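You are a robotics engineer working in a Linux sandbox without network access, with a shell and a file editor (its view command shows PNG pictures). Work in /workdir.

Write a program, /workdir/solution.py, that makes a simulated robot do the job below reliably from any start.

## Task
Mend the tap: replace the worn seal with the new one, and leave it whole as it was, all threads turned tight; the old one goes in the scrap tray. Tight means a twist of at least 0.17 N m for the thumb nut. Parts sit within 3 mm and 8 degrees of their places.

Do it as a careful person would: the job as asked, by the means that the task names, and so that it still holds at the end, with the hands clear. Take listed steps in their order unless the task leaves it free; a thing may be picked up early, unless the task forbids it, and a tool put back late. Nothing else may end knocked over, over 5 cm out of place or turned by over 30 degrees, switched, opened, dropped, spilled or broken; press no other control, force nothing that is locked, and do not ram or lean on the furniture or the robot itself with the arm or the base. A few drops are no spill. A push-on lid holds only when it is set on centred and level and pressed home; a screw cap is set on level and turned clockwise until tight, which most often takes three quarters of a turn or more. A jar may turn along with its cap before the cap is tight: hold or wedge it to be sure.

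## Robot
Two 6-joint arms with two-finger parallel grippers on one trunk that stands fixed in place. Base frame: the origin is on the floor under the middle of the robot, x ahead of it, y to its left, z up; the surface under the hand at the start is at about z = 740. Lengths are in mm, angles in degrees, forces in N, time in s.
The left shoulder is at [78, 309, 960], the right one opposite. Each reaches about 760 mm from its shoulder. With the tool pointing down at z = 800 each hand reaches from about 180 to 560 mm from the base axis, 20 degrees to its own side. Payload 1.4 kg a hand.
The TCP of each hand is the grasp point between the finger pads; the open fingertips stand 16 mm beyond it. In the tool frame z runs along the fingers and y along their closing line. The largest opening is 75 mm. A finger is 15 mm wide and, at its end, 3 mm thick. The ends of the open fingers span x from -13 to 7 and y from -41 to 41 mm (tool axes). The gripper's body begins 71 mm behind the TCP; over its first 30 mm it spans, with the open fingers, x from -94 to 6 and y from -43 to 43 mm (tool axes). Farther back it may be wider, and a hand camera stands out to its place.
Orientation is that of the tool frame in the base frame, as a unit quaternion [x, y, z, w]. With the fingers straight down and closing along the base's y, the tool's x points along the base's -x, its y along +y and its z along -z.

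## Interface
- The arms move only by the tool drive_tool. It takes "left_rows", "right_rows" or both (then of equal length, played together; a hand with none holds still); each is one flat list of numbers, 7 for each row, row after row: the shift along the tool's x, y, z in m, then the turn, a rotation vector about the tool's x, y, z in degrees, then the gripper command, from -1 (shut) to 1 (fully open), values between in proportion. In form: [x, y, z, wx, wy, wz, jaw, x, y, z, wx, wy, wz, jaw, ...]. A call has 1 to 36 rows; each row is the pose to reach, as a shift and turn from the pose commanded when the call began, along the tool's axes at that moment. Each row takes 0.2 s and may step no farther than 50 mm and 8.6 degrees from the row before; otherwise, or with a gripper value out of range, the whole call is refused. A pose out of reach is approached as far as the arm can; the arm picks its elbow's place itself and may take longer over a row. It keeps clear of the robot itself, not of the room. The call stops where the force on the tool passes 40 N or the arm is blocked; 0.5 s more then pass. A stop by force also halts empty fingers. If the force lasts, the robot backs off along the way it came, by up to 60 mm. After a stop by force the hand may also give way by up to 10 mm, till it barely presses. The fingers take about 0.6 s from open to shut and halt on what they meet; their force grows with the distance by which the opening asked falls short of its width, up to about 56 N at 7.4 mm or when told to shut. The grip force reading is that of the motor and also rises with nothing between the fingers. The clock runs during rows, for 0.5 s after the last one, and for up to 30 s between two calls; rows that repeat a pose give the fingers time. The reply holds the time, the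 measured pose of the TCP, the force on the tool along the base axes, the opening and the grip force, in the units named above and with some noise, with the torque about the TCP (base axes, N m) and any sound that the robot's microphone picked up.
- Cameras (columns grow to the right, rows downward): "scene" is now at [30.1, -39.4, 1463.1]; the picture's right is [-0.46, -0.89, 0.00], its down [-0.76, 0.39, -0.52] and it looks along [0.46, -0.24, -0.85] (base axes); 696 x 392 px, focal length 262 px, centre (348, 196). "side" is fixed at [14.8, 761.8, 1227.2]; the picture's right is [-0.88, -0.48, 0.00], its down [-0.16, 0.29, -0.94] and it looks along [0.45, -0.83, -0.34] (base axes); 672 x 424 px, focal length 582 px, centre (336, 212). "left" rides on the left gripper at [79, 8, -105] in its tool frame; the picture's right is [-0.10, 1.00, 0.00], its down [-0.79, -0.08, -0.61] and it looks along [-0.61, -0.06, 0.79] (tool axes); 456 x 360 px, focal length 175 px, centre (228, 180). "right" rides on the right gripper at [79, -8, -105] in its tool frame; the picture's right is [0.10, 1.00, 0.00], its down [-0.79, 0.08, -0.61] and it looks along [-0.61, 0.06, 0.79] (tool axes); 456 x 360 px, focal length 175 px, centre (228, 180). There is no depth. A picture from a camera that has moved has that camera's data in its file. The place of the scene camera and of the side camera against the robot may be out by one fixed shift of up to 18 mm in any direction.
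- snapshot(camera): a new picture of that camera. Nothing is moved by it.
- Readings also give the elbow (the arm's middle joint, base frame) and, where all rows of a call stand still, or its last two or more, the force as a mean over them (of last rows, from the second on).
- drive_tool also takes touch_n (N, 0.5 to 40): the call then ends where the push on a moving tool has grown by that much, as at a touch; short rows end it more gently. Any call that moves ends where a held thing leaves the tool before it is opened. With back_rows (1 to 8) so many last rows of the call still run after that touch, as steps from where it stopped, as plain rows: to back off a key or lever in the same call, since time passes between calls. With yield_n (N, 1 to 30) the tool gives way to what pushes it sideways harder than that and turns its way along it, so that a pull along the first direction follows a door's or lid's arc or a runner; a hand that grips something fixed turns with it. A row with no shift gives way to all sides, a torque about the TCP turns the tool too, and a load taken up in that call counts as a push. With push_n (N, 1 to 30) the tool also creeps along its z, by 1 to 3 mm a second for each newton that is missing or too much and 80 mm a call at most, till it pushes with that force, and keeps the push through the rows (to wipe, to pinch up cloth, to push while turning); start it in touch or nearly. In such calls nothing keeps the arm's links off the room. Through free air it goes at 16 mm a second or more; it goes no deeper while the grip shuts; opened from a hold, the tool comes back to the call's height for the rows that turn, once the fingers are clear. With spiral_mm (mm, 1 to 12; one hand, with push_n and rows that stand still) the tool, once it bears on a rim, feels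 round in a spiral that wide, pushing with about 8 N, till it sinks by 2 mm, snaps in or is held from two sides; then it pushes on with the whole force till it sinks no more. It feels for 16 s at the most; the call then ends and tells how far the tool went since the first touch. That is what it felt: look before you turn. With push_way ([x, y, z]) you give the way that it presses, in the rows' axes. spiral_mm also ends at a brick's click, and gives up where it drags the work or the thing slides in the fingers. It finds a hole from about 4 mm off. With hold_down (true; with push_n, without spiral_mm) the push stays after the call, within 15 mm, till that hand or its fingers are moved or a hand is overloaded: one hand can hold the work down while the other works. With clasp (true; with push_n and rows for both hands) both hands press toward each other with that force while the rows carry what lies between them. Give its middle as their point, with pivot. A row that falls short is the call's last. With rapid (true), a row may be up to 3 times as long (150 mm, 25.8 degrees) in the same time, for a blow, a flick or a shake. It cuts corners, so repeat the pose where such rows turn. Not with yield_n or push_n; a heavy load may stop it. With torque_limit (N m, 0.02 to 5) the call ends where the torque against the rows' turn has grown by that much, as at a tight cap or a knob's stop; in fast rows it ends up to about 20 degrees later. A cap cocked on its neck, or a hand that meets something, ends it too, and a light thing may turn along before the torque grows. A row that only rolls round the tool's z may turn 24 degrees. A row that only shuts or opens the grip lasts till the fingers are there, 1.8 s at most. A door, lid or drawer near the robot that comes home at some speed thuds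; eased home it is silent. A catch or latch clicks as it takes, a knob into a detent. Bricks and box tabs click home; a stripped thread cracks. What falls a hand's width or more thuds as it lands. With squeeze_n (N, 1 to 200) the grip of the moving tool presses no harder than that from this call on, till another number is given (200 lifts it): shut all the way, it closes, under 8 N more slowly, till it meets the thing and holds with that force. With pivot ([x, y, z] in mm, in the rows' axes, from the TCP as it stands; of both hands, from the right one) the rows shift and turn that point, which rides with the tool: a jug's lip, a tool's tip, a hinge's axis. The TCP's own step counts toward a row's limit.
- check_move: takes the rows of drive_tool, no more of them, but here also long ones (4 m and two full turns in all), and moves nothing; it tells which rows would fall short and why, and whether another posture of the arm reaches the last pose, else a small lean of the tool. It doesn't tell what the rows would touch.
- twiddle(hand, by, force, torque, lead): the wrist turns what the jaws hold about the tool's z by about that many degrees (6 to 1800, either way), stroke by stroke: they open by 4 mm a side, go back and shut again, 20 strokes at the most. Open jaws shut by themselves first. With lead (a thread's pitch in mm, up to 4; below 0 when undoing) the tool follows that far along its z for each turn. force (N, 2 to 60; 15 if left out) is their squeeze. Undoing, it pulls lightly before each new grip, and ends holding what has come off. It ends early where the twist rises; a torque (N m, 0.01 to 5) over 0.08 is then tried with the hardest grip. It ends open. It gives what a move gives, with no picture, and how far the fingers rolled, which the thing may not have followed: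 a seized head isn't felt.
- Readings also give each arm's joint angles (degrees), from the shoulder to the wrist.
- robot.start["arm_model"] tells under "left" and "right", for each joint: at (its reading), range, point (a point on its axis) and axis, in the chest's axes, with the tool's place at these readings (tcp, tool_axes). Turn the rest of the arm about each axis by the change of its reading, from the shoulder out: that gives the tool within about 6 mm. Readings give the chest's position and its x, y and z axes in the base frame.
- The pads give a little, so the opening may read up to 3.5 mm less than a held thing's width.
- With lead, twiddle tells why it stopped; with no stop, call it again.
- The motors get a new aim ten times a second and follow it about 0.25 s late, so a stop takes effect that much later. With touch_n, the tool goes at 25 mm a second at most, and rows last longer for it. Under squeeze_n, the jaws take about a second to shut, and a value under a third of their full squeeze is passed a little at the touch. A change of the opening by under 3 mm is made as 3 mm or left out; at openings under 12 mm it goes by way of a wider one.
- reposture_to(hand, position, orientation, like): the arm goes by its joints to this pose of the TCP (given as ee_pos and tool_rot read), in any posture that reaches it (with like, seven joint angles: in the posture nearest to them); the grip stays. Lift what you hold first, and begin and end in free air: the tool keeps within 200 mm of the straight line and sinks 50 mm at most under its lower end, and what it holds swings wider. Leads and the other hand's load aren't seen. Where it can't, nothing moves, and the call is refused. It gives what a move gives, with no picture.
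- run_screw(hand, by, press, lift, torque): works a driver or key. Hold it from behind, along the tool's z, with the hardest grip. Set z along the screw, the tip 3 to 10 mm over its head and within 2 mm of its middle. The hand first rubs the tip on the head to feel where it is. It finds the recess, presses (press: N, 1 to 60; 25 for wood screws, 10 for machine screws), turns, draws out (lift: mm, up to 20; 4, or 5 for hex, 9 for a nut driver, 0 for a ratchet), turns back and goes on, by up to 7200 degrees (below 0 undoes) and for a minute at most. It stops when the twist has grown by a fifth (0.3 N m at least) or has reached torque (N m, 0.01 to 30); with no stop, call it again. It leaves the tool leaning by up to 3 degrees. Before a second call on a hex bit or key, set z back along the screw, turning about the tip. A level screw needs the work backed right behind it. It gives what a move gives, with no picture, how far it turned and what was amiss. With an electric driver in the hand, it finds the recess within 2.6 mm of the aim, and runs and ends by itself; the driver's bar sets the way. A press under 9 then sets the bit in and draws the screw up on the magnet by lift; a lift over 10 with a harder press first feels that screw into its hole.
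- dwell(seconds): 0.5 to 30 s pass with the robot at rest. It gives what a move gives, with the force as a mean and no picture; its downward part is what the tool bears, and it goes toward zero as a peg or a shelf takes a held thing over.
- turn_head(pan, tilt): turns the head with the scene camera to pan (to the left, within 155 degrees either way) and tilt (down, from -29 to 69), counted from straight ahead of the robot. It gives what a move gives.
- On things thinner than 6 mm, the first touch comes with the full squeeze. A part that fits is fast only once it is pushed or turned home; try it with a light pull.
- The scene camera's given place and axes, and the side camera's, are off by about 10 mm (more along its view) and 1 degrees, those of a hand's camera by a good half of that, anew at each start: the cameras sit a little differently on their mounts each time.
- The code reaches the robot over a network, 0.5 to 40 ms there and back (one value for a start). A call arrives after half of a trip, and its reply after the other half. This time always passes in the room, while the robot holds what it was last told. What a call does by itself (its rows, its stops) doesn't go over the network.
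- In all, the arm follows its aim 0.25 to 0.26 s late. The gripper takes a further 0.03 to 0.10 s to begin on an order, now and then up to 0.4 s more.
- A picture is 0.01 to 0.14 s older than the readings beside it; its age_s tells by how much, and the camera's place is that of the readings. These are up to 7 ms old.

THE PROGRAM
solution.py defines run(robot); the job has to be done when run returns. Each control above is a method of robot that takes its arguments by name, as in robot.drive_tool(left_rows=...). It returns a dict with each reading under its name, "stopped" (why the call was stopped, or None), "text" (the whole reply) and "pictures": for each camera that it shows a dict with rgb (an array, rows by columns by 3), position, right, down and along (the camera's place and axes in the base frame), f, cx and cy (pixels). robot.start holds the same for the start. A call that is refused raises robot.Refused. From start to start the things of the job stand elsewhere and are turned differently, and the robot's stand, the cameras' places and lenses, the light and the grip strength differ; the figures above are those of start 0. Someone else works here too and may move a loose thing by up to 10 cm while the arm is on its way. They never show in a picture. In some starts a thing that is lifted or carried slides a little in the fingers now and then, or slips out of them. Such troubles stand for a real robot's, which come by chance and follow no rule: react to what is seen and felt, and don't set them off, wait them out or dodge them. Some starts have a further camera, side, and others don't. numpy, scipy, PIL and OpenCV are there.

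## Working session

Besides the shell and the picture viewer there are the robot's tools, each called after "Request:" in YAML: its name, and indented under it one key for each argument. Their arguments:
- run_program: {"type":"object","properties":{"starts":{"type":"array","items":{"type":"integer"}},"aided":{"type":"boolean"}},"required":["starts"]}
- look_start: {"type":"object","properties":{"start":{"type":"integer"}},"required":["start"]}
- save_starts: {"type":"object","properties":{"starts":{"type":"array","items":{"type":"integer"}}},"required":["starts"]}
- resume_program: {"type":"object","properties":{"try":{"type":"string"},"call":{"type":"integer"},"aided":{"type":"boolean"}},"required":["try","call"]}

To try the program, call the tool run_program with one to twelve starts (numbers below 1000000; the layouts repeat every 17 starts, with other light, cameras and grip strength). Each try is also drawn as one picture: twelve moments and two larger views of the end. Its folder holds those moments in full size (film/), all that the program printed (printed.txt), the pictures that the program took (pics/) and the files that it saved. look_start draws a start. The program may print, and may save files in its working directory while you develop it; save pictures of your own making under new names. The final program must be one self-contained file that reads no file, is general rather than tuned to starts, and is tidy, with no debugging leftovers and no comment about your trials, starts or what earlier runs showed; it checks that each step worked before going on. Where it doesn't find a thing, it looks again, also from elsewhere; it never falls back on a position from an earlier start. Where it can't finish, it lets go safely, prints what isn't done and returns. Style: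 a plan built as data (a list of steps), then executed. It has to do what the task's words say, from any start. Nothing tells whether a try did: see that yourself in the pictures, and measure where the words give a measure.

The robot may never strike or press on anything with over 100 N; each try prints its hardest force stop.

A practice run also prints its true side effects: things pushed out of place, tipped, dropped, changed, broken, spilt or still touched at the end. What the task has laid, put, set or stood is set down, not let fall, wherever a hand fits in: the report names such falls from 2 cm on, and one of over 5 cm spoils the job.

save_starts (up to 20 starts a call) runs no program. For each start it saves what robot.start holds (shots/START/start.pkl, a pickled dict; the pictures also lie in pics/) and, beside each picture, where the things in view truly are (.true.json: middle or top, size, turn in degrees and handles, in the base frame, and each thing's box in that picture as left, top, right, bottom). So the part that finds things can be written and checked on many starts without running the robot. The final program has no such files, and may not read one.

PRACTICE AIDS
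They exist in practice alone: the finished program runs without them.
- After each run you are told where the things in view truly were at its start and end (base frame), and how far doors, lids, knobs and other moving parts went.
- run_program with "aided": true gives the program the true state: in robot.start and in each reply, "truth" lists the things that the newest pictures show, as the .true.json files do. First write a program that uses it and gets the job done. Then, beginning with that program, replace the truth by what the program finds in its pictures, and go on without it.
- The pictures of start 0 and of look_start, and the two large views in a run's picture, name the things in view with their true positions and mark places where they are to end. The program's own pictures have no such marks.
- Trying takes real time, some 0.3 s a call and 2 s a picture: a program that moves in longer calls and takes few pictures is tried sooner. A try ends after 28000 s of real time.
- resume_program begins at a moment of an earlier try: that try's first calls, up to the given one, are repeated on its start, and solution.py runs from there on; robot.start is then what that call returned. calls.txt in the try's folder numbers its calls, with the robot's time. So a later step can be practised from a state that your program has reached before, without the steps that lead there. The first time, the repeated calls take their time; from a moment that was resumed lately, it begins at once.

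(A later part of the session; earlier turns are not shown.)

```bash
cd /workdir && wc -l src/* && sed -n 150,230p src/f_hands.py
```

```text
  117 src/a_geo.py
  181 src/b_shapes.py
  215 src/c_vision.py
  285 src/d_arm.py
  268 src/e_rig.py
  461 src/f_hands.py
  434 src/g_job.py
 1961 total
    def scan(self, pic, view):
        """Find again what someone has moved, if a picture shows a thing where none should be."""
        blots, spread = self.blots(pic, view), np.diag(np.square([1.5, 1.5, 0.5, 0.2, 0.2, 1.5]))
        for part in self.others(self.stand):
            least = min(0.25 * part.kind.size + 150, 700)
            odd = any(norm(blot.point(10) - part.pose[:3, 3]) < 150 and blot.area > least for blot in blots)
            if part.holder is None and odd and self.locate(part, pic, view, part.pose, spread)[1] < 0.7:
                score, T = self.search(part, pic, view)
                if score > 0.75 and norm(gap(T, part.pose)[:2]) > 8:
                    part.put(T, None)

    def observe(self, part, arm, doubt):
        """Look at a part that is not in the hand; gives how far it is from where it was believed to be."""
        before, pic = part.pose, self.look(arm)
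        if pic.score < 0.45:
            raise Lost(self.stand)
        self.scan(pic, self.view(arm))
        doubt, height = (0.3 + part.kind.play, 1.5) if part.holder is self.stand else (doubt, 0.5)
        turn = doubt if part.kind.turns or part.tipped else 0.01
        T, score = self.locate(part, pic, self.view(arm), part.pose,
                               np.diag(np.square([doubt, doubt, height, 0.2, 0.2, turn])))
        if score >= (0.5 if part.holder is None else 0.4):
            part.put(nudge(part.pose, gap(T, part.pose) * (1, 1, 1, 0, 0, 1)), part.holder)
        elif part.holder is not self.stand:
            raise Lost(part)
        return norm(gap(part.pose, before) * (1, 1, 0, 1, 1, bool(part.kind.turns)))

    def confirm(self, part, arm):
        """Check that a part is seen in its place in the tap, and better there than anywhere near; measure its height."""
        pic, view = self.look(arm), self.view(arm)
        doubt = 0.3 + part.kind.play
        T, score = self.locate(part, pic, view, part.pose, np.diag(np.square([doubt, doubt, 1.5, 0.2, 0.2, doubt])))
        rival = sweep(pic, part.solids, view, part.pose, 25, self.things(view, part))[1]
        if score < 0.5 or norm(gap(rival, part.pose)[:2]) > 5:
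            raise Lost(part)
        part.put(nudge(part.pose, gap(T, part.pose) * (1, 1, 1, 0, 0, 1)), self.stand)

    def inspect(self, part, z=None):
        """See how a part lies in the fingers; z is its height, where it rests on something. Gives the picture.

        In the tap it is only sought near by, since the edges of its seat could be taken for its own.
        """
        arm = part.holder
        self.check_hold(part)
        pic, fits = self.look(arm), []
        for doubt, cost in [(0.3 if z is None else 1.5, 0), (2.5, 0.05), (6.0, 0.1)][:2 if self.engaged(part) else 3]:
            spread = spread_of([doubt, 0.6, doubt, 0.6, 1.5 * doubt + 0.3, 0.6], arm.pose)
            spread[5, 5] += doubt ** 2 if part.kind.turns else 0
            lever = np.eye(6)
            lever[:3, 3:] = np.radians(np.cross(np.eye(3), part.pose[:3, 3] - arm.pose[:3, 3])).T
            spread, guess = lever @ spread @ lever.T, part.pose
            if z is not None:
                gain = spread[2] / (spread[2, 2] + 0.1)
                guess, spread = nudge(guess, gain * (z - guess[2, 3])), spread - np.outer(gain, spread[2])
            T, score = self.locate(part, pic, self.view(arm), guess, spread)
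            fits.append((score - cost, T))
            if score > 0.8:
                break
        score, T = max(fits, key=lambda fit: fit[0])
        if score > 0.55:
            part.put(T, arm)
        return pic

    def check_hold(self, part):
        if not part.gripped:
            raise Lost(part)

    # ---- planning

    def holds(self, part, goals, tilts):
        """The ways to take a part where it is, the easiest first: an arm, and its hand's pose in the part's frame."""
        T, kind, options = part.pose, part.kind, []
        for arm in filter(goals.get, goals):
            ahead, far = arm.heading(T) - yaw_of(T), max(norm(arm.offset(T)), norm(arm.offset(goals[arm][0])))
            for yaw, tilt in itertools.product(kind.sides or ahead + SWINGS, tilts):
                effort = abs(tilt - 20) / 10 + abs(wrapped(yaw - ahead)) / 40 + far / 40
                options.append((effort, arm, kind.hold(yaw, tilt)))
        options.sort(key=lambda option: option[0])
        for margin in (6, 2):
            relief, cloud = Relief(self.others(part), margin), hand_cloud(kind.gape)
            yield from ((arm, hold) for _, arm, hold in options if self.workable(arm, T, hold, relief, cloud))
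```

```bash
cd /workdir && cat build.sh && cat dev/drop.py && cat dev/hooks.py && cat dev/lim.py && cat dev/sum.sh && diff -r src src_026
```

```text
#!/bin/bash
# usage: build.sh extra files...
cd /workdir; cat src/[a-z]_*.py "$@" > solution.py; python3 -m py_compile solution.py

# ======== practice: let each nut fall once on its way from the stud
DROP = []
wrap(Thread, 'undo', lambda th, r, pre, n0: DROP.append(int(np.random.default_rng(int(abs(th.arm.q.sum()) * 1000)).integers(7, 17))))
def dropping(s, **kw):
    key = next(k for k in kw if k.endswith('_rows')); rows = np.reshape(kw[key], (-1, 7))
    if not (DROP and len(rows) > 19): return Spy.__getattr__(s, 'drive_tool')(**kw)
    k = DROP.pop(); rows = rows[:k + 2].copy(); rows[k - 1:, 6] = -0.1; print('   FORCED DROP at row', k)
    Spy.__getattr__(s, 'drive_tool')(**{key: rows.ravel().tolist()})
    r = Spy.__getattr__(s, 'drive_tool')(**{key: [0.0] * 6 + [-1.0]}); r['stopped'] = 'forced drop'; return r
Spy.drive_tool = dropping


# ======== dev hooks
import pickle, time, base64, traceback
np.set_printoptions(suppress=True, linewidth=220, precision=2)
LOG, RAW = [], []
class Spy:
    def __init__(s, robot): s.r = robot; s.start = robot.start; s.Refused = robot.Refused; s.last = robot.start; s.truth = robot.start.get('truth'); s.n = 0; s.time = robot.start.get('time', 0)
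    def __getattr__(s, name):
        f = getattr(s.r, name)
        def call(**kw):
            r = f(**kw); s.n += 1
            if name != 'snapshot': s.last = r; s.time = r.get('time', s.time)
            if 'truth' in r: s.truth = r['truth']
            if r.get('stopped'): print('   STOPPED', s.n, r['stopped'])
            for l in r['text'].split('\n'):
                if name != 'snapshot' and not l.startswith(('time', 'left', 'right', 'chest', 'head', 'stop')): print('   TEXT', s.n, l)
            return r
        return call
def say(rig, *a): print(f'[{rig.robot.n} {rig.robot.time:.0f}s]', *a)
TRUE = {'left nut': 'thumb nut', 'right nut': 'thumb nut', 'flange': 'nozzle flange', 'body': 'valve body', 'stand': 'tap stand', 'tray': 'scrap tray'}
def true_of(rig, part, T):
    c = [t for t in rig.robot.truth or [] if t['name'] == TRUE.get(part.name, part.name)]
    b = [t for t in (rig.robot.truth or []) + (rig.robot.start.get('truth') or []) if t['name'] == 'green parts board']
    if not c or not b or T is None: return ''
    mid = {'body': (-5.5, -16, 17), 'flange': (0, 0, 29), 'stand': (0, 0, 52), 'tray': (0, 0, 14)}.get(part.name, (0, 0, 8 if 'nut' in part.name else 6))
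    d = min(((np.array(t['centre']) - b[0]['centre'] - (0, 0, 6) - apply(T, mid), t) for t in c), key=lambda x: norm(x[0]))
    return f"true-est {d[0].round(1)} yaw {d[1]['yaw'] + 90:.0f} tilt {d[1]['tilt']}"
def wrap(cls, name, after):
    f = getattr(cls, name)
    def g(self, *a, **k):
        pre = self.pose if isinstance(self, Arm) else a[0].pose if a and isinstance(a[0], Arm) else None
        n0 = getattr(self, 'robot', None) and self.robot.n
        r = f(self, *a, **k); after(self, r, pre, n0, *a, **k); return r
    setattr(cls, name, g)
def keep(rig, side, pic, view, tag):
    arm = getattr(rig, side, rig.left)
    LOG.append(dict(tag=tag, n=rig.robot.n, side=side, rgb=pic.rgb, read=pic.read, focal=pic.focal, centre=pic.centre, view=view, mount=arm.mount, opening=arm.opening, q=arm.q.copy(), state=rig.state.copy(),
                    parts={k: p.pose.copy() for k, p in rig.parts.items() if p.place is not None}, truth=rig.robot.truth, hands={a.side: (a.pose, a.opening) for a in (rig.left, rig.right)}))
FITS = []
Arm.force = property(lambda a: np.array(a.robot.last[a.side + '_force'], float))
def on_look(rig, pic, pre, n0, arm):
    keep(rig, arm.side, pic, rig.view(arm), STEP[0])
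    say(rig, f'look#{len(LOG) - 1}', arm.side[0], 'jump', gap(arm.pose, pre)[:3].round(1), ' '.join(FITS), 'stand', rig.state[16:].round(1)); FITS.clear()
def on_locate(rig, r, pre, n0, part, pic, view, guess, spread, *m):
    if sys._getframe(2).f_code.co_name == 'search': return
    T, score = r
    if LOG and LOG[-1]['rgb'] is pic.rgb: LOG[-1]['parts'][part.name] = T
    say(rig, '  ', part.name, T[:3, 3].round(1), rotvec(T).round(1), 'moved', gap(T, guess)[:3].round(1), 'score', round(score, 2), true_of(rig, part, T))
def on_search(rig, r, pre, n0, part, pic, view, rests=None): say(rig, 'SEARCH', sys._getframe(2).f_code.co_name, part.name, r[1] is not None and (r[1][:3, 3].round(1), 'lean', int(lean_of(r[1])), 'to', int(np.degrees(np.arctan2(r[1][1, 2], r[1][0, 2])))), round(r[0], 2), true_of(rig, part, r[1]))
def on_settle(arm, r, pre, n0, goal, within, height, yaw=2, point=(0, 0, 0), *a, **k):
    o = pose(point); arm.robot.n > n0 and say(arm.rig, '   settle', r, arm.robot.n - n0, 'from', gap(pre @ o, goal @ o)[:3].round(1), 'to', gap(arm.pose @ o, goal @ o).round(1))
def on_move(arm, r, pre, n0, *paths, **k):
    if any(map(len, paths)) and not k.get('rapid'): T = arm.pose_at([p for p in paths if len(p)][-1][-1]); say(arm.rig, '   move', arm.side[0], T[:3, 3].round(0), 'miss', gap(arm.pose, T).round(1), 'F', arm.force, 'load', arm.load, 'q3', round(arm.q[2]))
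def on_send(arm, r, pre, n0, commands, jaw=None, **o):
    if arm.robot.time > globals().get('LIMIT', 2200): raise SystemError('too long')
    RAW.append(dict(side=arm.side, n=arm.robot.n, cmds=np.array(commands), q=arm.q.copy(), way=arm.way.copy(), force=arm.force, torque=arm.torque, opening=arm.opening, trail=arm.trail.copy(), load=arm.load, pose=arm.pose))
def on_play(th, r, pre, n0, yaw, jaw, **o):
    a = th.arm; say(th.rig, '   stroke' if jaw == 0 else '   back', gap(a.pose, th.hand(yaw)).round(1), a.opening, a.robot.last[a.side + '_grip_force'], 'Tz', a.torque[2], 'z', round(th.nut.place[2, 3], 1), 'yaw', yaw)
def on_plan(rig, r, pre, n0, part, *a, **k): say(rig, 'PLAN', part.name, r and (r[0].side, 'yaw', round(yaw_of(part.pose @ r[1])), 'tilt', round(180 - lean_of(r[1])), 'goal', r[2][:3, 3], round(yaw_of(r[2])), 'hand yaw', round(yaw_of(r[2] @ r[1]))))
import sys
STEP = ['']
wrap(Rig, 'look', on_look); wrap(Rig, 'locate', on_locate); wrap(Rig, 'search', on_search); wrap(Arm, 'settle', on_settle); wrap(Arm, 'follow', on_move); wrap(Arm, 'send', on_send); wrap(Thread, 'turn', on_play); wrap(Hands, 'plan', on_plan); wrap(Mender, 'recover', lambda rig, r, pre, n0, t, p: say(rig, 'RECOVERED', t))
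wrap(Rig, 'sight', lambda rig, f, pre, n0, pic, arm, part, loose: FITS.append(f"{part.name[0] if part else 'b'}{f.score:.2f}/{f.count}"))
wrap(Hands, 'plan_righting', lambda rig, r, pre, n0, part: say(rig, 'RIGHTING', part.name, int(lean_of(part.pose)), r and (r[0].side, 'tilts', round(180 - lean_of(part.pose @ r[1])), round(180 - lean_of(r[2] @ r[1])), 'goal', r[2][:3, 3], 'lean', round(lean_of(r[2])))))
wrap(Hands, 'seek', lambda rig, r, pre, n0, part: say(rig, 'FOUND', part.name, part.pose[:3, 3], 'lean', int(lean_of(part.pose)), part.holder and part.holder.name, true_of(rig, part, part.pose)))
wrap(Arm, 'grip', lambda arm, r, pre, n0, jaw, **k: say(arm.rig, '   grip', jaw, arm.opening, arm.robot.last[arm.side + '_grip_force'], 'shift', gap(arm.pose, pre)[:3].round(1)))
wrap(Arm, 'dip', lambda arm, r, pre, n0, d: say(arm.rig, '   DIP', round(d, 1), gap(arm.pose, pre).round(1), 'F', arm.force))
wrap(Rig, 'calibrate', lambda rig, f, pre, n0, arm, pic: (keep(rig, arm.side, pic, rig.view(arm), 'cal'), say(rig, 'mount', gap(inv(arm.mount_read) @ arm.mount, np.eye(4)), round(f, 2))))
wrap(Hands, 'overview', lambda rig, r, pre, n0, *a, **k: (keep(rig, 'scene', r[0], r[1], 'overview'), say(rig, 'overview', (r[0].read @ r[1])[:3, 3], rotvec(r[0].read @ r[1]))))
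def checkpoint(rig, k):
    S = dict(k=k, state=rig.state, spread=rig.spread, n=rig.robot.n, arms={a.side: {k: v for k, v in vars(a).items() if k not in ('rig', 'robot')} for a in (rig.left, rig.right)},
             threads={p.name: {k: v for k, v in vars(t).items() if k not in ('rig', 'nut', 'arm')} for p, t in rig.threads.items()},
             parts={k: dict(place=p.place, holder=p.holder and (getattr(p.holder, 'side', None) or p.holder.name)) for k, p in rig.parts.items()}, start={k: v for k, v in rig.robot.start.items()if k != 'pictures'})
    pickle.dump(S, open(f'ck_{k}.pkl', 'wb'))
def restore(spy):
    S = pickle.loads(base64.b64decode(BLOB)); Arm0 = Arm.__init__
    def init(a, rig, side, index): vars(a).update(dict(stale=False, trusted=S['arms'][side]['trail'].copy()), **S['arms'][side]); a.rig, a.robot = rig, rig.robot
    Arm.__init__ = init; spy.start = S['start']; rig = Mender(spy); spy.n = S['n']; rig.spread = S['spread']; rig.believe(S['state'])
    for k, d in S['parts'].items():
        if k != 'stand': rig.parts[k].place, rig.parts[k].holder = d['place'], d['holder'] and getattr(rig, d['holder'])
    for p, t in rig.threads.items(): vars(t).update({k: v for k, v in S['threads'][p.name].items() if k not in ('low', 'high')})
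    return rig, S['k']
def run(robot):
    spy = Spy(robot); t0 = time.time()
    rig, first = restore(spy) if 'BLOB' in globals() else (Mender(spy), 0)
    try:
        for k, (action, name) in list(enumerate(PLAN))[first:globals().get('LAST', 99)]:
            checkpoint(rig, k); STEP[0] = f'{action} {name}'; say(rig, '=====', k, action, name, 'real', round(time.time() - t0))
            if not rig.attempt(action, name): rig.give_up(); print('Not done', action, name); break
        checkpoint(rig, k + 1)
        if 'extra' in globals(): extra(rig)
    except Exception: print(traceback.format_exc()[-700:])
    finally:
        pickle.dump(LOG, open('log.pkl', 'wb')); pickle.dump(RAW, open('raw.pkl', 'wb')); say(rig, 'END real', round(time.time() - t0)); print(' ' * 3000 + '.')
LIMIT=1900
#!/bin/bash
# sum.sh NNN : troubles, dips and times per start
for d in /workdir/runs/$1_start*; do echo "== $(basename $d) $(grep END $d/printed.txt | cut -c1-40) dips: $(awk '/=====/{if(n)printf "%d ",n; n=0} /DIP/{n++} END{if(n)printf "%d",n}' $d/printed.txt)"; grep -n -E "TEXT [0-9]+ [^s]|^(survey|unscrew|take off|scrap|retrieve|mount|screw|stand clear|clearing|Not done|\w*Error|Trouble|Lost)" $d/printed.txt | cut -c1-${2:-130} | head -${3:-9}; done
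diff -r src/b_shapes.py src_026/b_shapes.py
87d86
< LEDGES = [(48.0, 25), (18.0, 60)]  # how high the stand's flat tops are, and how far they reach
diff -r src/f_hands.py src_026/f_hands.py
115,127c115,116
<         return self.agree(part, sights, [T for score, T in finds if score > 0.5], 0.5)
< 
<     def find_on_stand(self, part):
<         """Look from three sides whether a part that does not stand out from the stand lies on top of it."""
<         sights = list(filter(None, (self.peer(self.stand.pose[:3, 3] + 50 * UP, swing) for swing in (0, 40, -40))))
<         guesses = [sweep(pic, part.solids, view, raised(self.stand.pose, z), reach, self.things(view, part))[1]
<                    for pic, view in sights for z, reach in LEDGES]
<         return self.agree(part, sights, guesses, 0.66)
< 
<     def agree(self, part, sights, guesses, least):
<         """Put a part at the guess that suits all the sights best, if one has the least score; gives whether so."""
<         spread, best = np.diag(np.square([1.5, 1.5, 0.5, 0.2, 0.2, 2])), (least, None)
<         for guess in guesses:
---
>         spread, best = np.diag(np.square([1.5, 1.5, 0.5, 0.2, 0.2, 2])), (0.5, None)
>         for guess in (T for score, T in finds if score > 0.5):
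138,148c127,134
<         last = self.lost[part]
<         if not (part.kind.tint == 'white' and last is not None and norm(last[:2]) < 110 and self.find_on_stand(part)):
<             for sight in filter(None, map(self.peer, self.sites(part))):
<                 if (self.find_fallen(part, *sight)
<                         or self.find(part, *sight, part.kind.rests) and self.identify(part, sight)):
<                     break
<                 self.lose(part)
<             else:
<                 raise Trouble(f'the {part.name} is nowhere to be seen')
<         del self.lost[part]
<         part.stray = True
---
>         for sight in filter(None, map(self.peer, self.sites(part))):
>             if (self.find_fallen(part, *sight)
>                     or self.find(part, *sight, part.kind.rests) and self.identify(part, sight)):
>                 del self.lost[part]
>                 part.stray = True
>                 return
>             self.lose(part)
>         raise Trouble(f'the {part.name} is nowhere to be seen')
177,186d162
<     def confirm(self, part, arm):
<         """Check that a part is seen in its place in the tap, and better there than anywhere near; measure its height."""
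<         pic, view = self.look(arm), self.view(arm)
<         doubt = 0.3 + part.kind.play
<         T, score = self.locate(part, pic, view, part.pose, np.diag(np.square([doubt, doubt, 1.5, 0.2, 0.2, doubt])))
<         rival = sweep(pic, part.solids, view, part.pose, 25, self.things(view, part))[1]
<         if score < 0.5 or norm(gap(rival, part.pose)[:2]) > 5:
<             raise Lost(part)
<         part.put(nudge(part.pose, gap(T, part.pose) * (1, 1, 1, 0, 0, 1)), self.stand)
< 
188,191c164
<         """See how a part lies in the fingers; z is its height, where it rests on something. Gives the picture.
< 
<         In the tap it is only sought near by, since the edges of its seat could be taken for its own.
<         """
---
>         """See how a part lies in the fingers; z is its height, where it rests on something. Gives the picture."""
195c168
<         for doubt, cost in [(0.3 if z is None else 1.5, 0), (2.5, 0.05), (6.0, 0.1)][:2 if self.engaged(part) else 3]:
---
>         for doubt, cost in (0.3 if z is None else 1.5, 0), (2.5, 0.05), (6.0, 0.1):
diff -r src/g_job.py src_026/g_job.py
339c339
<             self.confirm(part, arm)
---
>             self.observe(part, arm, 1)
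```

```bash
cd /workdir && cat src/f_hands.py
```

```text
# ---------------------------------------------------------------- finding, taking and putting

BENCH = 752.0  # about the height of the board's top, which is then measured
TRUNK = (205.0, 885.0)  # a hand's camera stays ahead of this x of the base frame, or above this z
TALLEST = 58.0  # no loose part is taller; a hand stays above this till it has seen what lies below
HEADROOM = 16.0  # how far above everything a hand travels
CARRY = 118.0  # the height at which a part clears the studs
EASE = [(65, BENT), (100, 50), (100, STRAIGHT)]  # how far a hand may be turned aside, and the least bend of its elbow
SWINGS = np.array([0, 15, -15, 30, -30, 45, -45, 60, -60, 75, -75])


class Hands(Rig):
    """Finding, taking, carrying and setting down."""

    def __init__(self, robot):
        super().__init__(robot)
        self.lost = {}  # the parts that are missing, and where they last were

    # ---- finding

    def overview(self):
        """A picture of the head camera past the resting hands, and the board's pose in that camera's frame."""
        for arm in self.arms:
            self.rest(arm)
        for pan, tilt in (0, 50), (15, 42), (-15, 58):
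            self.robot.turn_head(pan=pan, tilt=tilt)
            pic = self.snapshot('scene')
            rows, columns = np.nonzero((greenness(pic.image) > 0.25) & (pic.image[..., 1] > 1.1 * pic.image[..., 2]))
            rays = pic.ray(np.c_[columns, rows]) @ pic.read[:3, :3].T
            P = pic.read[:2, 3] + rays[:, :2] * (BENCH - pic.read[2, 3]) / np.minimum(rays[:, 2:], -0.01)
            P = P[(P[:, 0] > 100) & (norm(P) < 1000)]
            if len(P) > 3000:
                P = P[(np.abs(P - np.median(P, 0)) < (220, 520)).all(1)]
                view = inv(pic.read) @ flat(*np.percentile(P, (1, 99), 0).mean(0), BENCH)
                fit = Fit(pic, BOARD, view, spread_of([20, 30, 12, 1, 1, 3], view))
                if fit.score > 0.5:
                    return pic, fit.T
        raise Trouble('the board is not in sight')

    def find(self, part, pic, view, rests=None):
        """Look in a picture for a part; gives whether it is there."""
        score, T = self.search(part, pic, view, rests)
        if score < 0.52:
            return False
        part.put(T @ flat(0, 0, 0, 180 * (part.kind.turns == 180 and abs(yaw_of(T)) > 90)), None)
        return True

    def find_tap(self):
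        """Find the board and the stand with the head camera; gives its picture and the board's pose in it."""
        pic, view = self.overview()
        if not self.find(self.stand, pic, view):
            raise Trouble('the tap is not in sight')
        board, stand = pic.read @ view, self.stand.pose
        self.believe(np.r_[self.state[:12], board[:3, 3], yaw_of(board), stand[:2, 3], yaw_of(stand)])
        self.spread = np.diag(np.square(FIRST_DOUBTS))
        return pic, view

    def find_fallen(self, part, pic, view):
        """Look whether a part has fallen into the tap or into the tray."""
        places = [] if part.home is None else [(self.stand, part.home, (0.5, 0.5, 3)),
                                               (self.stand, raised(part.home, 7), (0.5, 0.5, 3)),
                                               (self.tray, flat(0, 0, TRAY_FLOOR), (12, 15, 1))]
        before = part.holder, part.place
        for holder, place, doubt in (place for place in places if place[0].place is not None):
            part.holder, part.place = holder, place
            T, score = self.locate(part, pic, view, part.pose, np.diag(np.square([*doubt, 0.2, 0.2, 0.2])))
            if score > 0.72 and tinted(pic, part.kind, view @ T):
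                part.put(flat(*T[:3, 3], yaw_of(T)), holder)
                return True
        part.holder, part.place = before
        return False

    def lose(self, part):
        """Note that a part is missing; till it is found, the hands keep clear of its place in the tap."""
        self.lost.setdefault(part, None if part.place is None else part.pose[:3, 3])
        part.holder, part.place = None, None
        if part.home is not None:
            part.holder, part.place = self.stand, flat(*part.home[:2, 3], part.entry)

    def sites(self, part):
        """Where to look for a missing part: where it last was, where the head sees it, then all over the board."""
        if self.lost[part] is not None:
            yield self.lost[part]
        score, T = self.search(part, *self.overview(), part.kind.rests)
        if score > 0.5:
            yield T[:3, 3]
        yield from np.array([(x, y, 0) for x in (-80, 70) for y in (270, 130, 0, -130, -270)], float)

    def peer(self, site, swing=0, hiding=()):
        """Hold a hand over a site, so that these parts do not hide it; gives a picture and the board's pose in it.

        Gives None if no hand can do that.
        """
        T, relief = pose(site), Relief(self.others(), 12, TALLEST)
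        for arm in sorted(self.arms, key=lambda arm: norm(arm.offset(T))):
            jaw = None if self.load_of(arm) else WIDEST
            for tilt in (5, 20, 35):
                hand = hand_pose(site, arm.heading(T) + swing, tilt)
                hand = raised(hand, HEADROOM - relief.room(apply(hand, self.cloud(arm, jaw))))
                view = arm.mount @ inv(hand)
                seen = unhidden(apply(view, [site]), [(part.solids, view @ part.pose) for part in hiding], 4)
                if seen.all() and arm.bend(hand) > STRAIGHT:
                    self.travel(arm, hand, jaw)
                    pic = self.look(arm)
                    self.scan(pic, self.view(arm))
                    return pic, self.view(arm)
        return None

    def identify(self, part, first):
        """Tell how a part lies from a first sight of it and up to three more; gives whether it is there."""
        top = apply(part.pose, part.kind.points.mean(0))[:2].tolist() + [part.top]
        more = (self.peer(np.array(top), swing, self.others(part)) for swing in (40, -40, 0, 80, -80))
        sights = [first, *itertools.islice(filter(None, more), 3)]
        finds = [self.search(part, *sight, [rest]) for sight in sights for rest in part.kind.rests]
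        return self.agree(part, sights, [T for score, T in finds if score > 0.5], 0.5)

    def find_on_stand(self, part):
        """Look from three sides whether a part that does not stand out from the stand lies on top of it."""
        sights = list(filter(None, (self.peer(self.stand.pose[:3, 3] + 50 * UP, swing) for swing in (0, 40, -40))))
        guesses = [sweep(pic, part.solids, view, raised(self.stand.pose, z), reach, self.things(view, part))[1]
                   for pic, view in sights for z, reach in LEDGES]
        return self.agree(part, sights, guesses, 0.66)

    def agree(self, part, sights, guesses, least):
        """Put a part at the guess that suits all the sights best, if one has the least score; gives whether so."""
        spread, best = np.diag(np.square([1.5, 1.5, 0.5, 0.2, 0.2, 2])), (least, None)
        for guess in guesses:
            fits = [self.locate(part, *sight, guess, spread) for sight in sights]
            merit = np.mean([score - norm(gap(T, guess)[:3]) / 50 for T, score in fits])
            if merit > best[0]:
                best = merit, nudge(guess, np.median([gap(T, guess) for T, _ in fits], 0) * (1, 1, 0, 0, 0, 1))
        if best[1] is not None:
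            part.put(best[1], None)
        return best[1] is not None

    def seek(self, part):
        """Look for a missing part till a hand has seen it from near."""
        last = self.lost[part]
        if not (part.kind.tint == 'white' and last is not None and norm(last[:2]) < 110 and self.find_on_stand(part)):
            for sight in filter(None, map(self.peer, self.sites(part))):
                if (self.find_fallen(part, *sight)
                        or self.find(part, *sight, part.kind.rests) and self.identify(part, sight)):
                    break
                self.lose(part)
            else:
                raise Trouble(f'the {part.name} is nowhere to be seen')
        del self.lost[part]
        part.stray = True

    def scan(self, pic, view):
        """Find again what someone has moved, if a picture shows a thing where none should be."""
        blots, spread = self.blots(pic, view), np.diag(np.square([1.5, 1.5, 0.5, 0.2, 0.2, 1.5]))
        for part in self.others(self.stand):
            least = min(0.25 * part.kind.size + 150, 700)
            odd = any(norm(blot.point(10) - part.pose[:3, 3]) < 150 and blot.area > least for blot in blots)
            if part.holder is None and odd and self.locate(part, pic, view, part.pose, spread)[1] < 0.7:
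                score, T = self.search(part, pic, view)
                if score > 0.75 and norm(gap(T, part.pose)[:2]) > 8:
                    part.put(T, None)

    def observe(self, part, arm, doubt):
        """Look at a part that is not in the hand; gives how far it is from where it was believed to be."""
        before, pic = part.pose, self.look(arm)
        if pic.score < 0.45:
            raise Lost(self.stand)
        self.scan(pic, self.view(arm))
        doubt, height = (0.3 + part.kind.play, 1.5) if part.holder is self.stand else (doubt, 0.5)
        turn = doubt if part.kind.turns or part.tipped else 0.01
        T, score = self.locate(part, pic, self.view(arm), part.pose,
                               np.diag(np.square([doubt, doubt, height, 0.2, 0.2, turn])))
        if score >= (0.5 if part.holder is None else 0.4):
            part.put(nudge(part.pose, gap(T, part.pose) * (1, 1, 1, 0, 0, 1)), part.holder)
        elif part.holder is not self.stand:
            raise Lost(part)
        return norm(gap(part.pose, before) * (1, 1, 0, 1, 1, bool(part.kind.turns)))

    def confirm(self, part, arm):
        """Check that a part is seen in its place in the tap, and better there than anywhere near; measure its height."""
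        pic, view = self.look(arm), self.view(arm)
        doubt = 0.3 + part.kind.play
        T, score = self.locate(part, pic, view, part.pose, np.diag(np.square([doubt, doubt, 1.5, 0.2, 0.2, doubt])))
        rival = sweep(pic, part.solids, view, part.pose, 25, self.things(view, part))[1]
        if score < 0.5 or norm(gap(rival, part.pose)[:2]) > 5:
            raise Lost(part)
        part.put(nudge(part.pose, gap(T, part.pose) * (1, 1, 1, 0, 0, 1)), self.stand)

    def inspect(self, part, z=None):
        """See how a part lies in the fingers; z is its height, where it rests on something. Gives the picture.

        In the tap it is only sought near by, since the edges of its seat could be taken for its own.
        """
        arm = part.holder
        self.check_hold(part)
        pic, fits = self.look(arm), []
        for doubt, cost in [(0.3 if z is None else 1.5, 0), (2.5, 0.05), (6.0, 0.1)][:2 if self.engaged(part) else 3]:
            spread = spread_of([doubt, 0.6, doubt, 0.6, 1.5 * doubt + 0.3, 0.6], arm.pose)
            spread[5, 5] += doubt ** 2 if part.kind.turns else 0
            lever = np.eye(6)
            lever[:3, 3:] = np.radians(np.cross(np.eye(3), part.pose[:3, 3] - arm.pose[:3, 3])).T
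            spread, guess = lever @ spread @ lever.T, part.pose
            if z is not None:
                gain = spread[2] / (spread[2, 2] + 0.1)
                guess, spread = nudge(guess, gain * (z - guess[2, 3])), spread - np.outer(gain, spread[2])
            T, score = self.locate(part, pic, self.view(arm), guess, spread)
            fits.append((score - cost, T))
            if score > 0.8:
                break
        score, T = max(fits, key=lambda fit: fit[0])
        if score > 0.55:
            part.put(T, arm)
        return pic

    def check_hold(self, part):
        if not part.gripped:
            raise Lost(part)

    # ---- planning

    def holds(self, part, goals, tilts):
        """The ways to take a part where it is, the easiest first: an arm, and its hand's pose in the part's frame."""
        T, kind, options = part.pose, part.kind, []
        for arm in filter(goals.get, goals):
            ahead, far = arm.heading(T) - yaw_of(T), max(norm(arm.offset(T)), norm(arm.offset(goals[arm][0])))
            for yaw, tilt in itertools.product(kind.sides or ahead + SWINGS, tilts):
                effort = abs(tilt - 20) / 10 + abs(wrapped(yaw - ahead)) / 40 + far / 40
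                options.append((effort, arm, kind.hold(yaw, tilt)))
        options.sort(key=lambda option: option[0])
        for margin in (6, 2):
            relief, cloud = Relief(self.others(part), margin), hand_cloud(kind.gape)
            yield from ((arm, hold) for _, arm, hold in options if self.workable(arm, T, hold, relief, cloud))

    def workable(self, arm, T, hold, relief, cloud, ease=EASE[-1]):
        """Whether the open hand has room round a part at T, and reaches it there and well above it."""
        hand, rise = T @ hold, min(CARRY + 14 - T[2, 3], TALLEST + HEADROOM)
        x, _, z = apply(self.board @ hand, CAMERA)
        return (abs(wrapped(yaw_of(hand) - arm.heading(hand))) < ease[0] and (x > TRUNK[0] or z > TRUNK[1])
                and relief.room(apply(hand, cloud)) > 0.5
                and arm.bend(hand) > ease[1] and arm.bend(raised(hand, rise)) > STRAIGHT)

    def spots(self, part, near, margin=18):
        """Places on the board that leave a margin round a part, the best first."""
        tight, wide = Relief(self.others(part), margin), Relief(self.others(part), 40)
        options = []
        for x, y in itertools.product(range(-90, 91, 15), range(-315, 316, 15)):
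            for yaw in (0, 90, -90) if part.kind.turns else (0,):
                P = apply(flat(x, y, 0, yaw), part.kind.points[::4])
                if (np.abs(P[:, :2]) + margin < (130, 350)).all() and tight.under(P).max() <= 0:
                    crowding = 120 * np.mean(wide.under(P) > 0)
                    options.append((norm(np.subtract((x, y), near)) + crowding + abs(yaw) / 3, (x, y, 0, yaw)))
        return [flat(*spot) for _, spot in sorted(options)]

    def fitting(self, part, arm, hold, goals, relief, ease=EASE[-1], yaws=None):
        """The first of the goals at which a part in this hold can be put; a round part is turned to suit the hand."""
        cloud = hand_cloud(part.kind.gape)
        for goal in goals:
            turns = np.array(yaws or arm.heading(goal) + SWINGS) - yaw_of(goal @ hold)
            for turn in [0] if part.kind.turns else turns:
                turned = nudge(goal, np.r_[0, 0, 0, turn * UP])
                if self.workable(arm, turned, hold, relief, cloud, ease):
                    return turned
        return None

    def plan(self, part, goals, tilts=range(10, 41, 5), yaws=None, ignore=None):
        """An arm, a hold and a goal for moving a part, or None; goals holds the poses to choose from for each arm."""
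        relief = Relief(self.others(part, ignore), 6)
        holds = list(itertools.islice(self.holds(part, goals, tilts), 40))
        for ease, (arm, hold) in itertools.product(EASE, holds):
            if arm.bend(part.pose @ hold) > ease[1]:
                goal = self.fitting(part, arm, hold, goals[arm], relief, ease, yaws)
                if goal is not None:
                    return arm, hold, goal
        return None

    def plan_righting(self, part):
        """An arm, a hold and a goal that turn a fallen part toward its feet as far as a hand can, or None.

        If the fingers have no room for that, the part is taken by its faces and laid in the open.
        """
        T, kind, options, tilts = part.pose, part.kind, [], np.linspace(-38, 38, 7)
        relief, tight, cloud = Relief(self.others(part), 6), Relief(self.others(part), 2), hand_cloud(kind.gape)
        rests, yaws = norm(np.array(kind.rests)), np.degrees(np.arctan2(T[1, 2], T[0, 2])) + np.arange(0, 360, 22.5)
        for arm in self.arms:
            places = self.turning_places(part, arm, relief, cloud)
            for yaw, first, back in itertools.product(yaws, tilts, (0, 2.5)):
                hold = kind.hold(yaw, first, T) @ pose((0, 0, -back))
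                skew, near = abs(hold[2, 1]), min(solid.distance(apply(hold, cloud)).min() for solid in part.solids)
                if not 0.46 < skew < 0.98 and near > 1 and self.workable(arm, T, hold, tight, cloud):
                    cramped = relief.room(apply(T @ hold, cloud)) < 0.5
                    for last in tilts:
                        turned = hand_pose(UPRIGHT, 0, last) @ inv(hold)
                        off = np.abs(rests - lean_of(turned))
                        strain = back + (abs(first - 15) + abs(last - 15)) / 8 + 60 * cramped
                        effort = rests[off.argmin()] + off.min() / 3 + 250 * skew + strain
                        options += [(effort, arm, hold, turned, places)] * int(off.min() < kind.topple)
        for _, arm, hold, turned, places in sorted(options, key=lambda option: option[0]):
            for place in places:
                goal = kind.lying(place[:3, 3], (place @ turned)[:3, :3])
                if self.workable(arm, goal, hold, relief, cloud):
                    return arm, hold, goal
        return None

    def turning_places(self, part, arm, relief, cloud):
        """Free places with a heading for the hand, first those at which it can tilt farthest for another turn."""
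        places = [flat(*spot[:3, 3], arm.heading(spot) + swing)
                  for spot in self.spots(part, (-80, arm.sign * 200))[:60:5] for swing in (0, 45, -45, 88, -88)]
        holds = [hand_pose((0, 0, 14), 0, tilt) for tilt in (-38, -25, 25, 38)]
        return sorted(places, key=lambda place: -sum(self.workable(arm, place, hold, relief, cloud) for hold in holds))

    # ---- moving

    def load_of(self, arm):
        return next((part for part in self.parts.values() if part.holder is arm), None)

    def cloud(self, arm, jaw=None):
        """Points all over a hand and what it holds, in the hand's frame."""
        load = self.load_of(arm)
        hand = hand_cloud(max(arm.opening, jaw or 0))
        return hand if load is None else np.vstack([hand, apply(load.place, load.kind.points)])

    def resting(self, arm):
        """Where a hand waits, in the base frame."""
        return hand_pose((290, arm.sign * 380, 970), 0, 10)

    def rest(self, arm):
        if norm(gap(self.board @ arm.pose, self.resting(arm))[:3]) > 50:
            self.cross(arm, inv(self.board) @ self.resting(arm))

    def travel(self, arm, goal, jaw=None):
        """Send the other hand out of the way, and go to a pose."""
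        self.rest(self.right if arm is self.left else self.left)
        self.cross(arm, goal, jaw)

    def hover(self, arm, goal, jaw=None):
        """Travel to a pose, or to so far above it that no loose part can be in the way."""
        lowest = apply(goal, self.cloud(arm, jaw))[:, 2].min()
        self.travel(arm, raised(goal, max(0, TALLEST + HEADROOM - lowest)), jaw)

    def cross(self, arm, goal, jaw=None):
        """Go up, across and down to a pose, high enough to clear all that stands on the board."""
        if arm.stale:
            self.withdraw(arm)
        if norm(gap(goal, arm.pose)) < 15:
            return arm.move(goal, step=8, jaw=jaw)
        relief, cloud = Relief(self.others(self.load_of(arm)), 12, TALLEST), self.cloud(arm, jaw)
        up, down = [arm.q], [arm.must_reach(goal)]
        for z in np.arange(min(arm.pose[2, 3], goal[2, 3]), 280, 10):
            up, down = up + arm.climb(up[-1], z)[1:], down + arm.climb(down[-1], z)[1:]
            across = glide(up[-1], down[-1])
            if all(relief.room(apply(arm.pose_at(q), cloud)) > HEADROOM - 1 for q in across):
                arm.follow(up[1:])
                arm.follow(across, down[-2::-1], jaw=jaw)
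                arm.trusted = arm.trail.copy()
                return
        raise Trouble(f'the {arm.side} hand finds no free way')

    def crowded(self, part, points):
        """Whether something loose, other than the part, stands where these points are."""
        return Relief(self.others(part, self.stand, *self.mounted()), 0).room(points) < -4

    def take(self, part, arm, hold):
        """Take hold of a part and lift it free; gives False, with nothing touched, if things are found moved."""
        def over(clear):
            return raised(part.pose @ hold, part.top + clear - (part.pose @ hold)[2, 3])

        kind, (width, middle) = part.kind, part.kind.girth(hold)
        self.hover(arm, over(28), kind.gape)
        if self.observe(part, arm, 6) > 15 or self.crowded(part, apply(part.pose @ hold, hand_cloud(kind.gape))):
            return False
        arm.move(over(14), step=10)
        if self.observe(part, arm, 2) > 8:
            return False
        arm.settle(over(14), 2.5, 3)
        arm.move(raised(part.pose @ hold, 4), step=6, free=False)
        if self.observe(part, arm, 2) > 8:
            return False
        arm.settle(arm.above(part.pose @ hold, 4), 1.0, 1.5, tries=6)
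        arm.settle(part.pose @ hold, 1.5, 0.9)
        if norm(gap(arm.pose, part.pose @ hold)[:3]) > 4.5:
            raise Trouble(f'the fingers do not get round the {part.name}')
        arm.grip(0, squeeze_n=kind.squeeze)
        if abs(arm.opening - width + 2) > 5:
            raise Trouble(f'the fingers missed the {part.name}')
        mounted, z = part.holder is self.stand, part.pose[2, 3]
        part.put(part.pose, arm)
        part.place[1, 3] -= apply(part.place, middle)[1]
        self.inspect(part, z)
        self.lift(part, part.entry + 10 if mounted else z + 20)
        return True

    def lift(self, part, z):
        """Draw a held part straight up to a height, pulling harder while it stays."""
        arm = part.holder
        goal = raised(arm.pose, z - part.pose[2, 3])
        for pull in (0, 2, 4, 7, 10, 14, 18, 22):
            arm.load = part.kind.weight + pull
            arm.move(goal, step=4, free=False)
            self.check_hold(part)
            if part.pose[2, 3] > z - 7:
                arm.load = part.kind.weight
                return arm.move(raised(goal, 4), step=4)
            if pull >= part.kind.pull:
                break
        raise Trouble(f'the {part.name} does not come free')

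    def release(self, part, holder, z):
        """Let go of a part that rests at the height z, and rise off it."""
        arm, T, top = part.holder, part.pose, part.top
        arm.load = 0.0
        arm.grip(part.kind.gape)
        part.put(flat(*T[:2, 3], z, yaw_of(T)), holder)
        arm.move(raised(arm.pose, top + 18 - arm.pose[2, 3]), step=8)

    def set_down(self, part, goal, holder=None):
        """Carry a held part to a pose, lower it till it rests and let go."""
        arm = part.holder
        self.inspect(part)
        self.hover(arm, raised(goal, 20) @ inv(part.place))
        self.scan(self.inspect(part), self.view(arm))
        if self.crowded(part, apply(goal @ inv(part.place), self.cloud(arm, part.kind.gape))):
            raise Trouble(f'the place for the {part.name} is taken')
        arm.move(raised(goal, 20) @ inv(part.place), step=12)
        self.inspect(part)
        arm.move(raised(goal, 5) @ inv(part.place), step=5, free=False)
        for arm.load in (0.0, -2.0, -4.0):
            arm.move(raised(goal, -2.5) @ inv(part.place), step=2.5, free=False)
            self.check_hold(part)
            if part.kind.span(part.pose)[0] < part.kind.span(goal)[0] + 2.5:
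                break
        else:
            raise Trouble(f'the {part.name} does not come down')
        self.release(part, holder, goal[2, 3])
        if lean_of(goal) < 5:
            self.observe(part, arm, 4)
            part.stray = False
        else:
            self.lose(part)
            self.seek(part)

    def withdraw(self, arm):
        """Raise a hand clear of the work, with the part that it holds if that is free."""
        part, arm.trail = self.load_of(arm), arm.trusted.copy()
        if part is not None and part.gripped and self.engaged(part):
            try:
                self.lift(part, part.entry + 10)
            except Trouble:
                if part.gripped and self.engaged(part):
                    self.release(part, self.stand, part.pose[2, 3])
        if not self.load_of(arm) and arm.jaw == 0 and arm.opening > 5:
            arm.grip(min(arm.opening + 12, WIDEST))
        arm.load = part.kind.weight if self.load_of(arm) and part.gripped else 0.0
        arm.follow(arm.climb(arm.q, 170)[1:])
        if self.load_of(arm) and not part.gripped:
            self.lose(part)
        if arm.stale:
            arm.reset(arm.forward(arm.drive(arm.q, 0))[0])

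    def engaged(self, part):
        """Whether a part is on the studs or in its seat."""
        return norm(gap(part.pose, self.stand.pose @ part.home)[:2]) < 10 and part.pose[2, 3] < part.entry + 3
```

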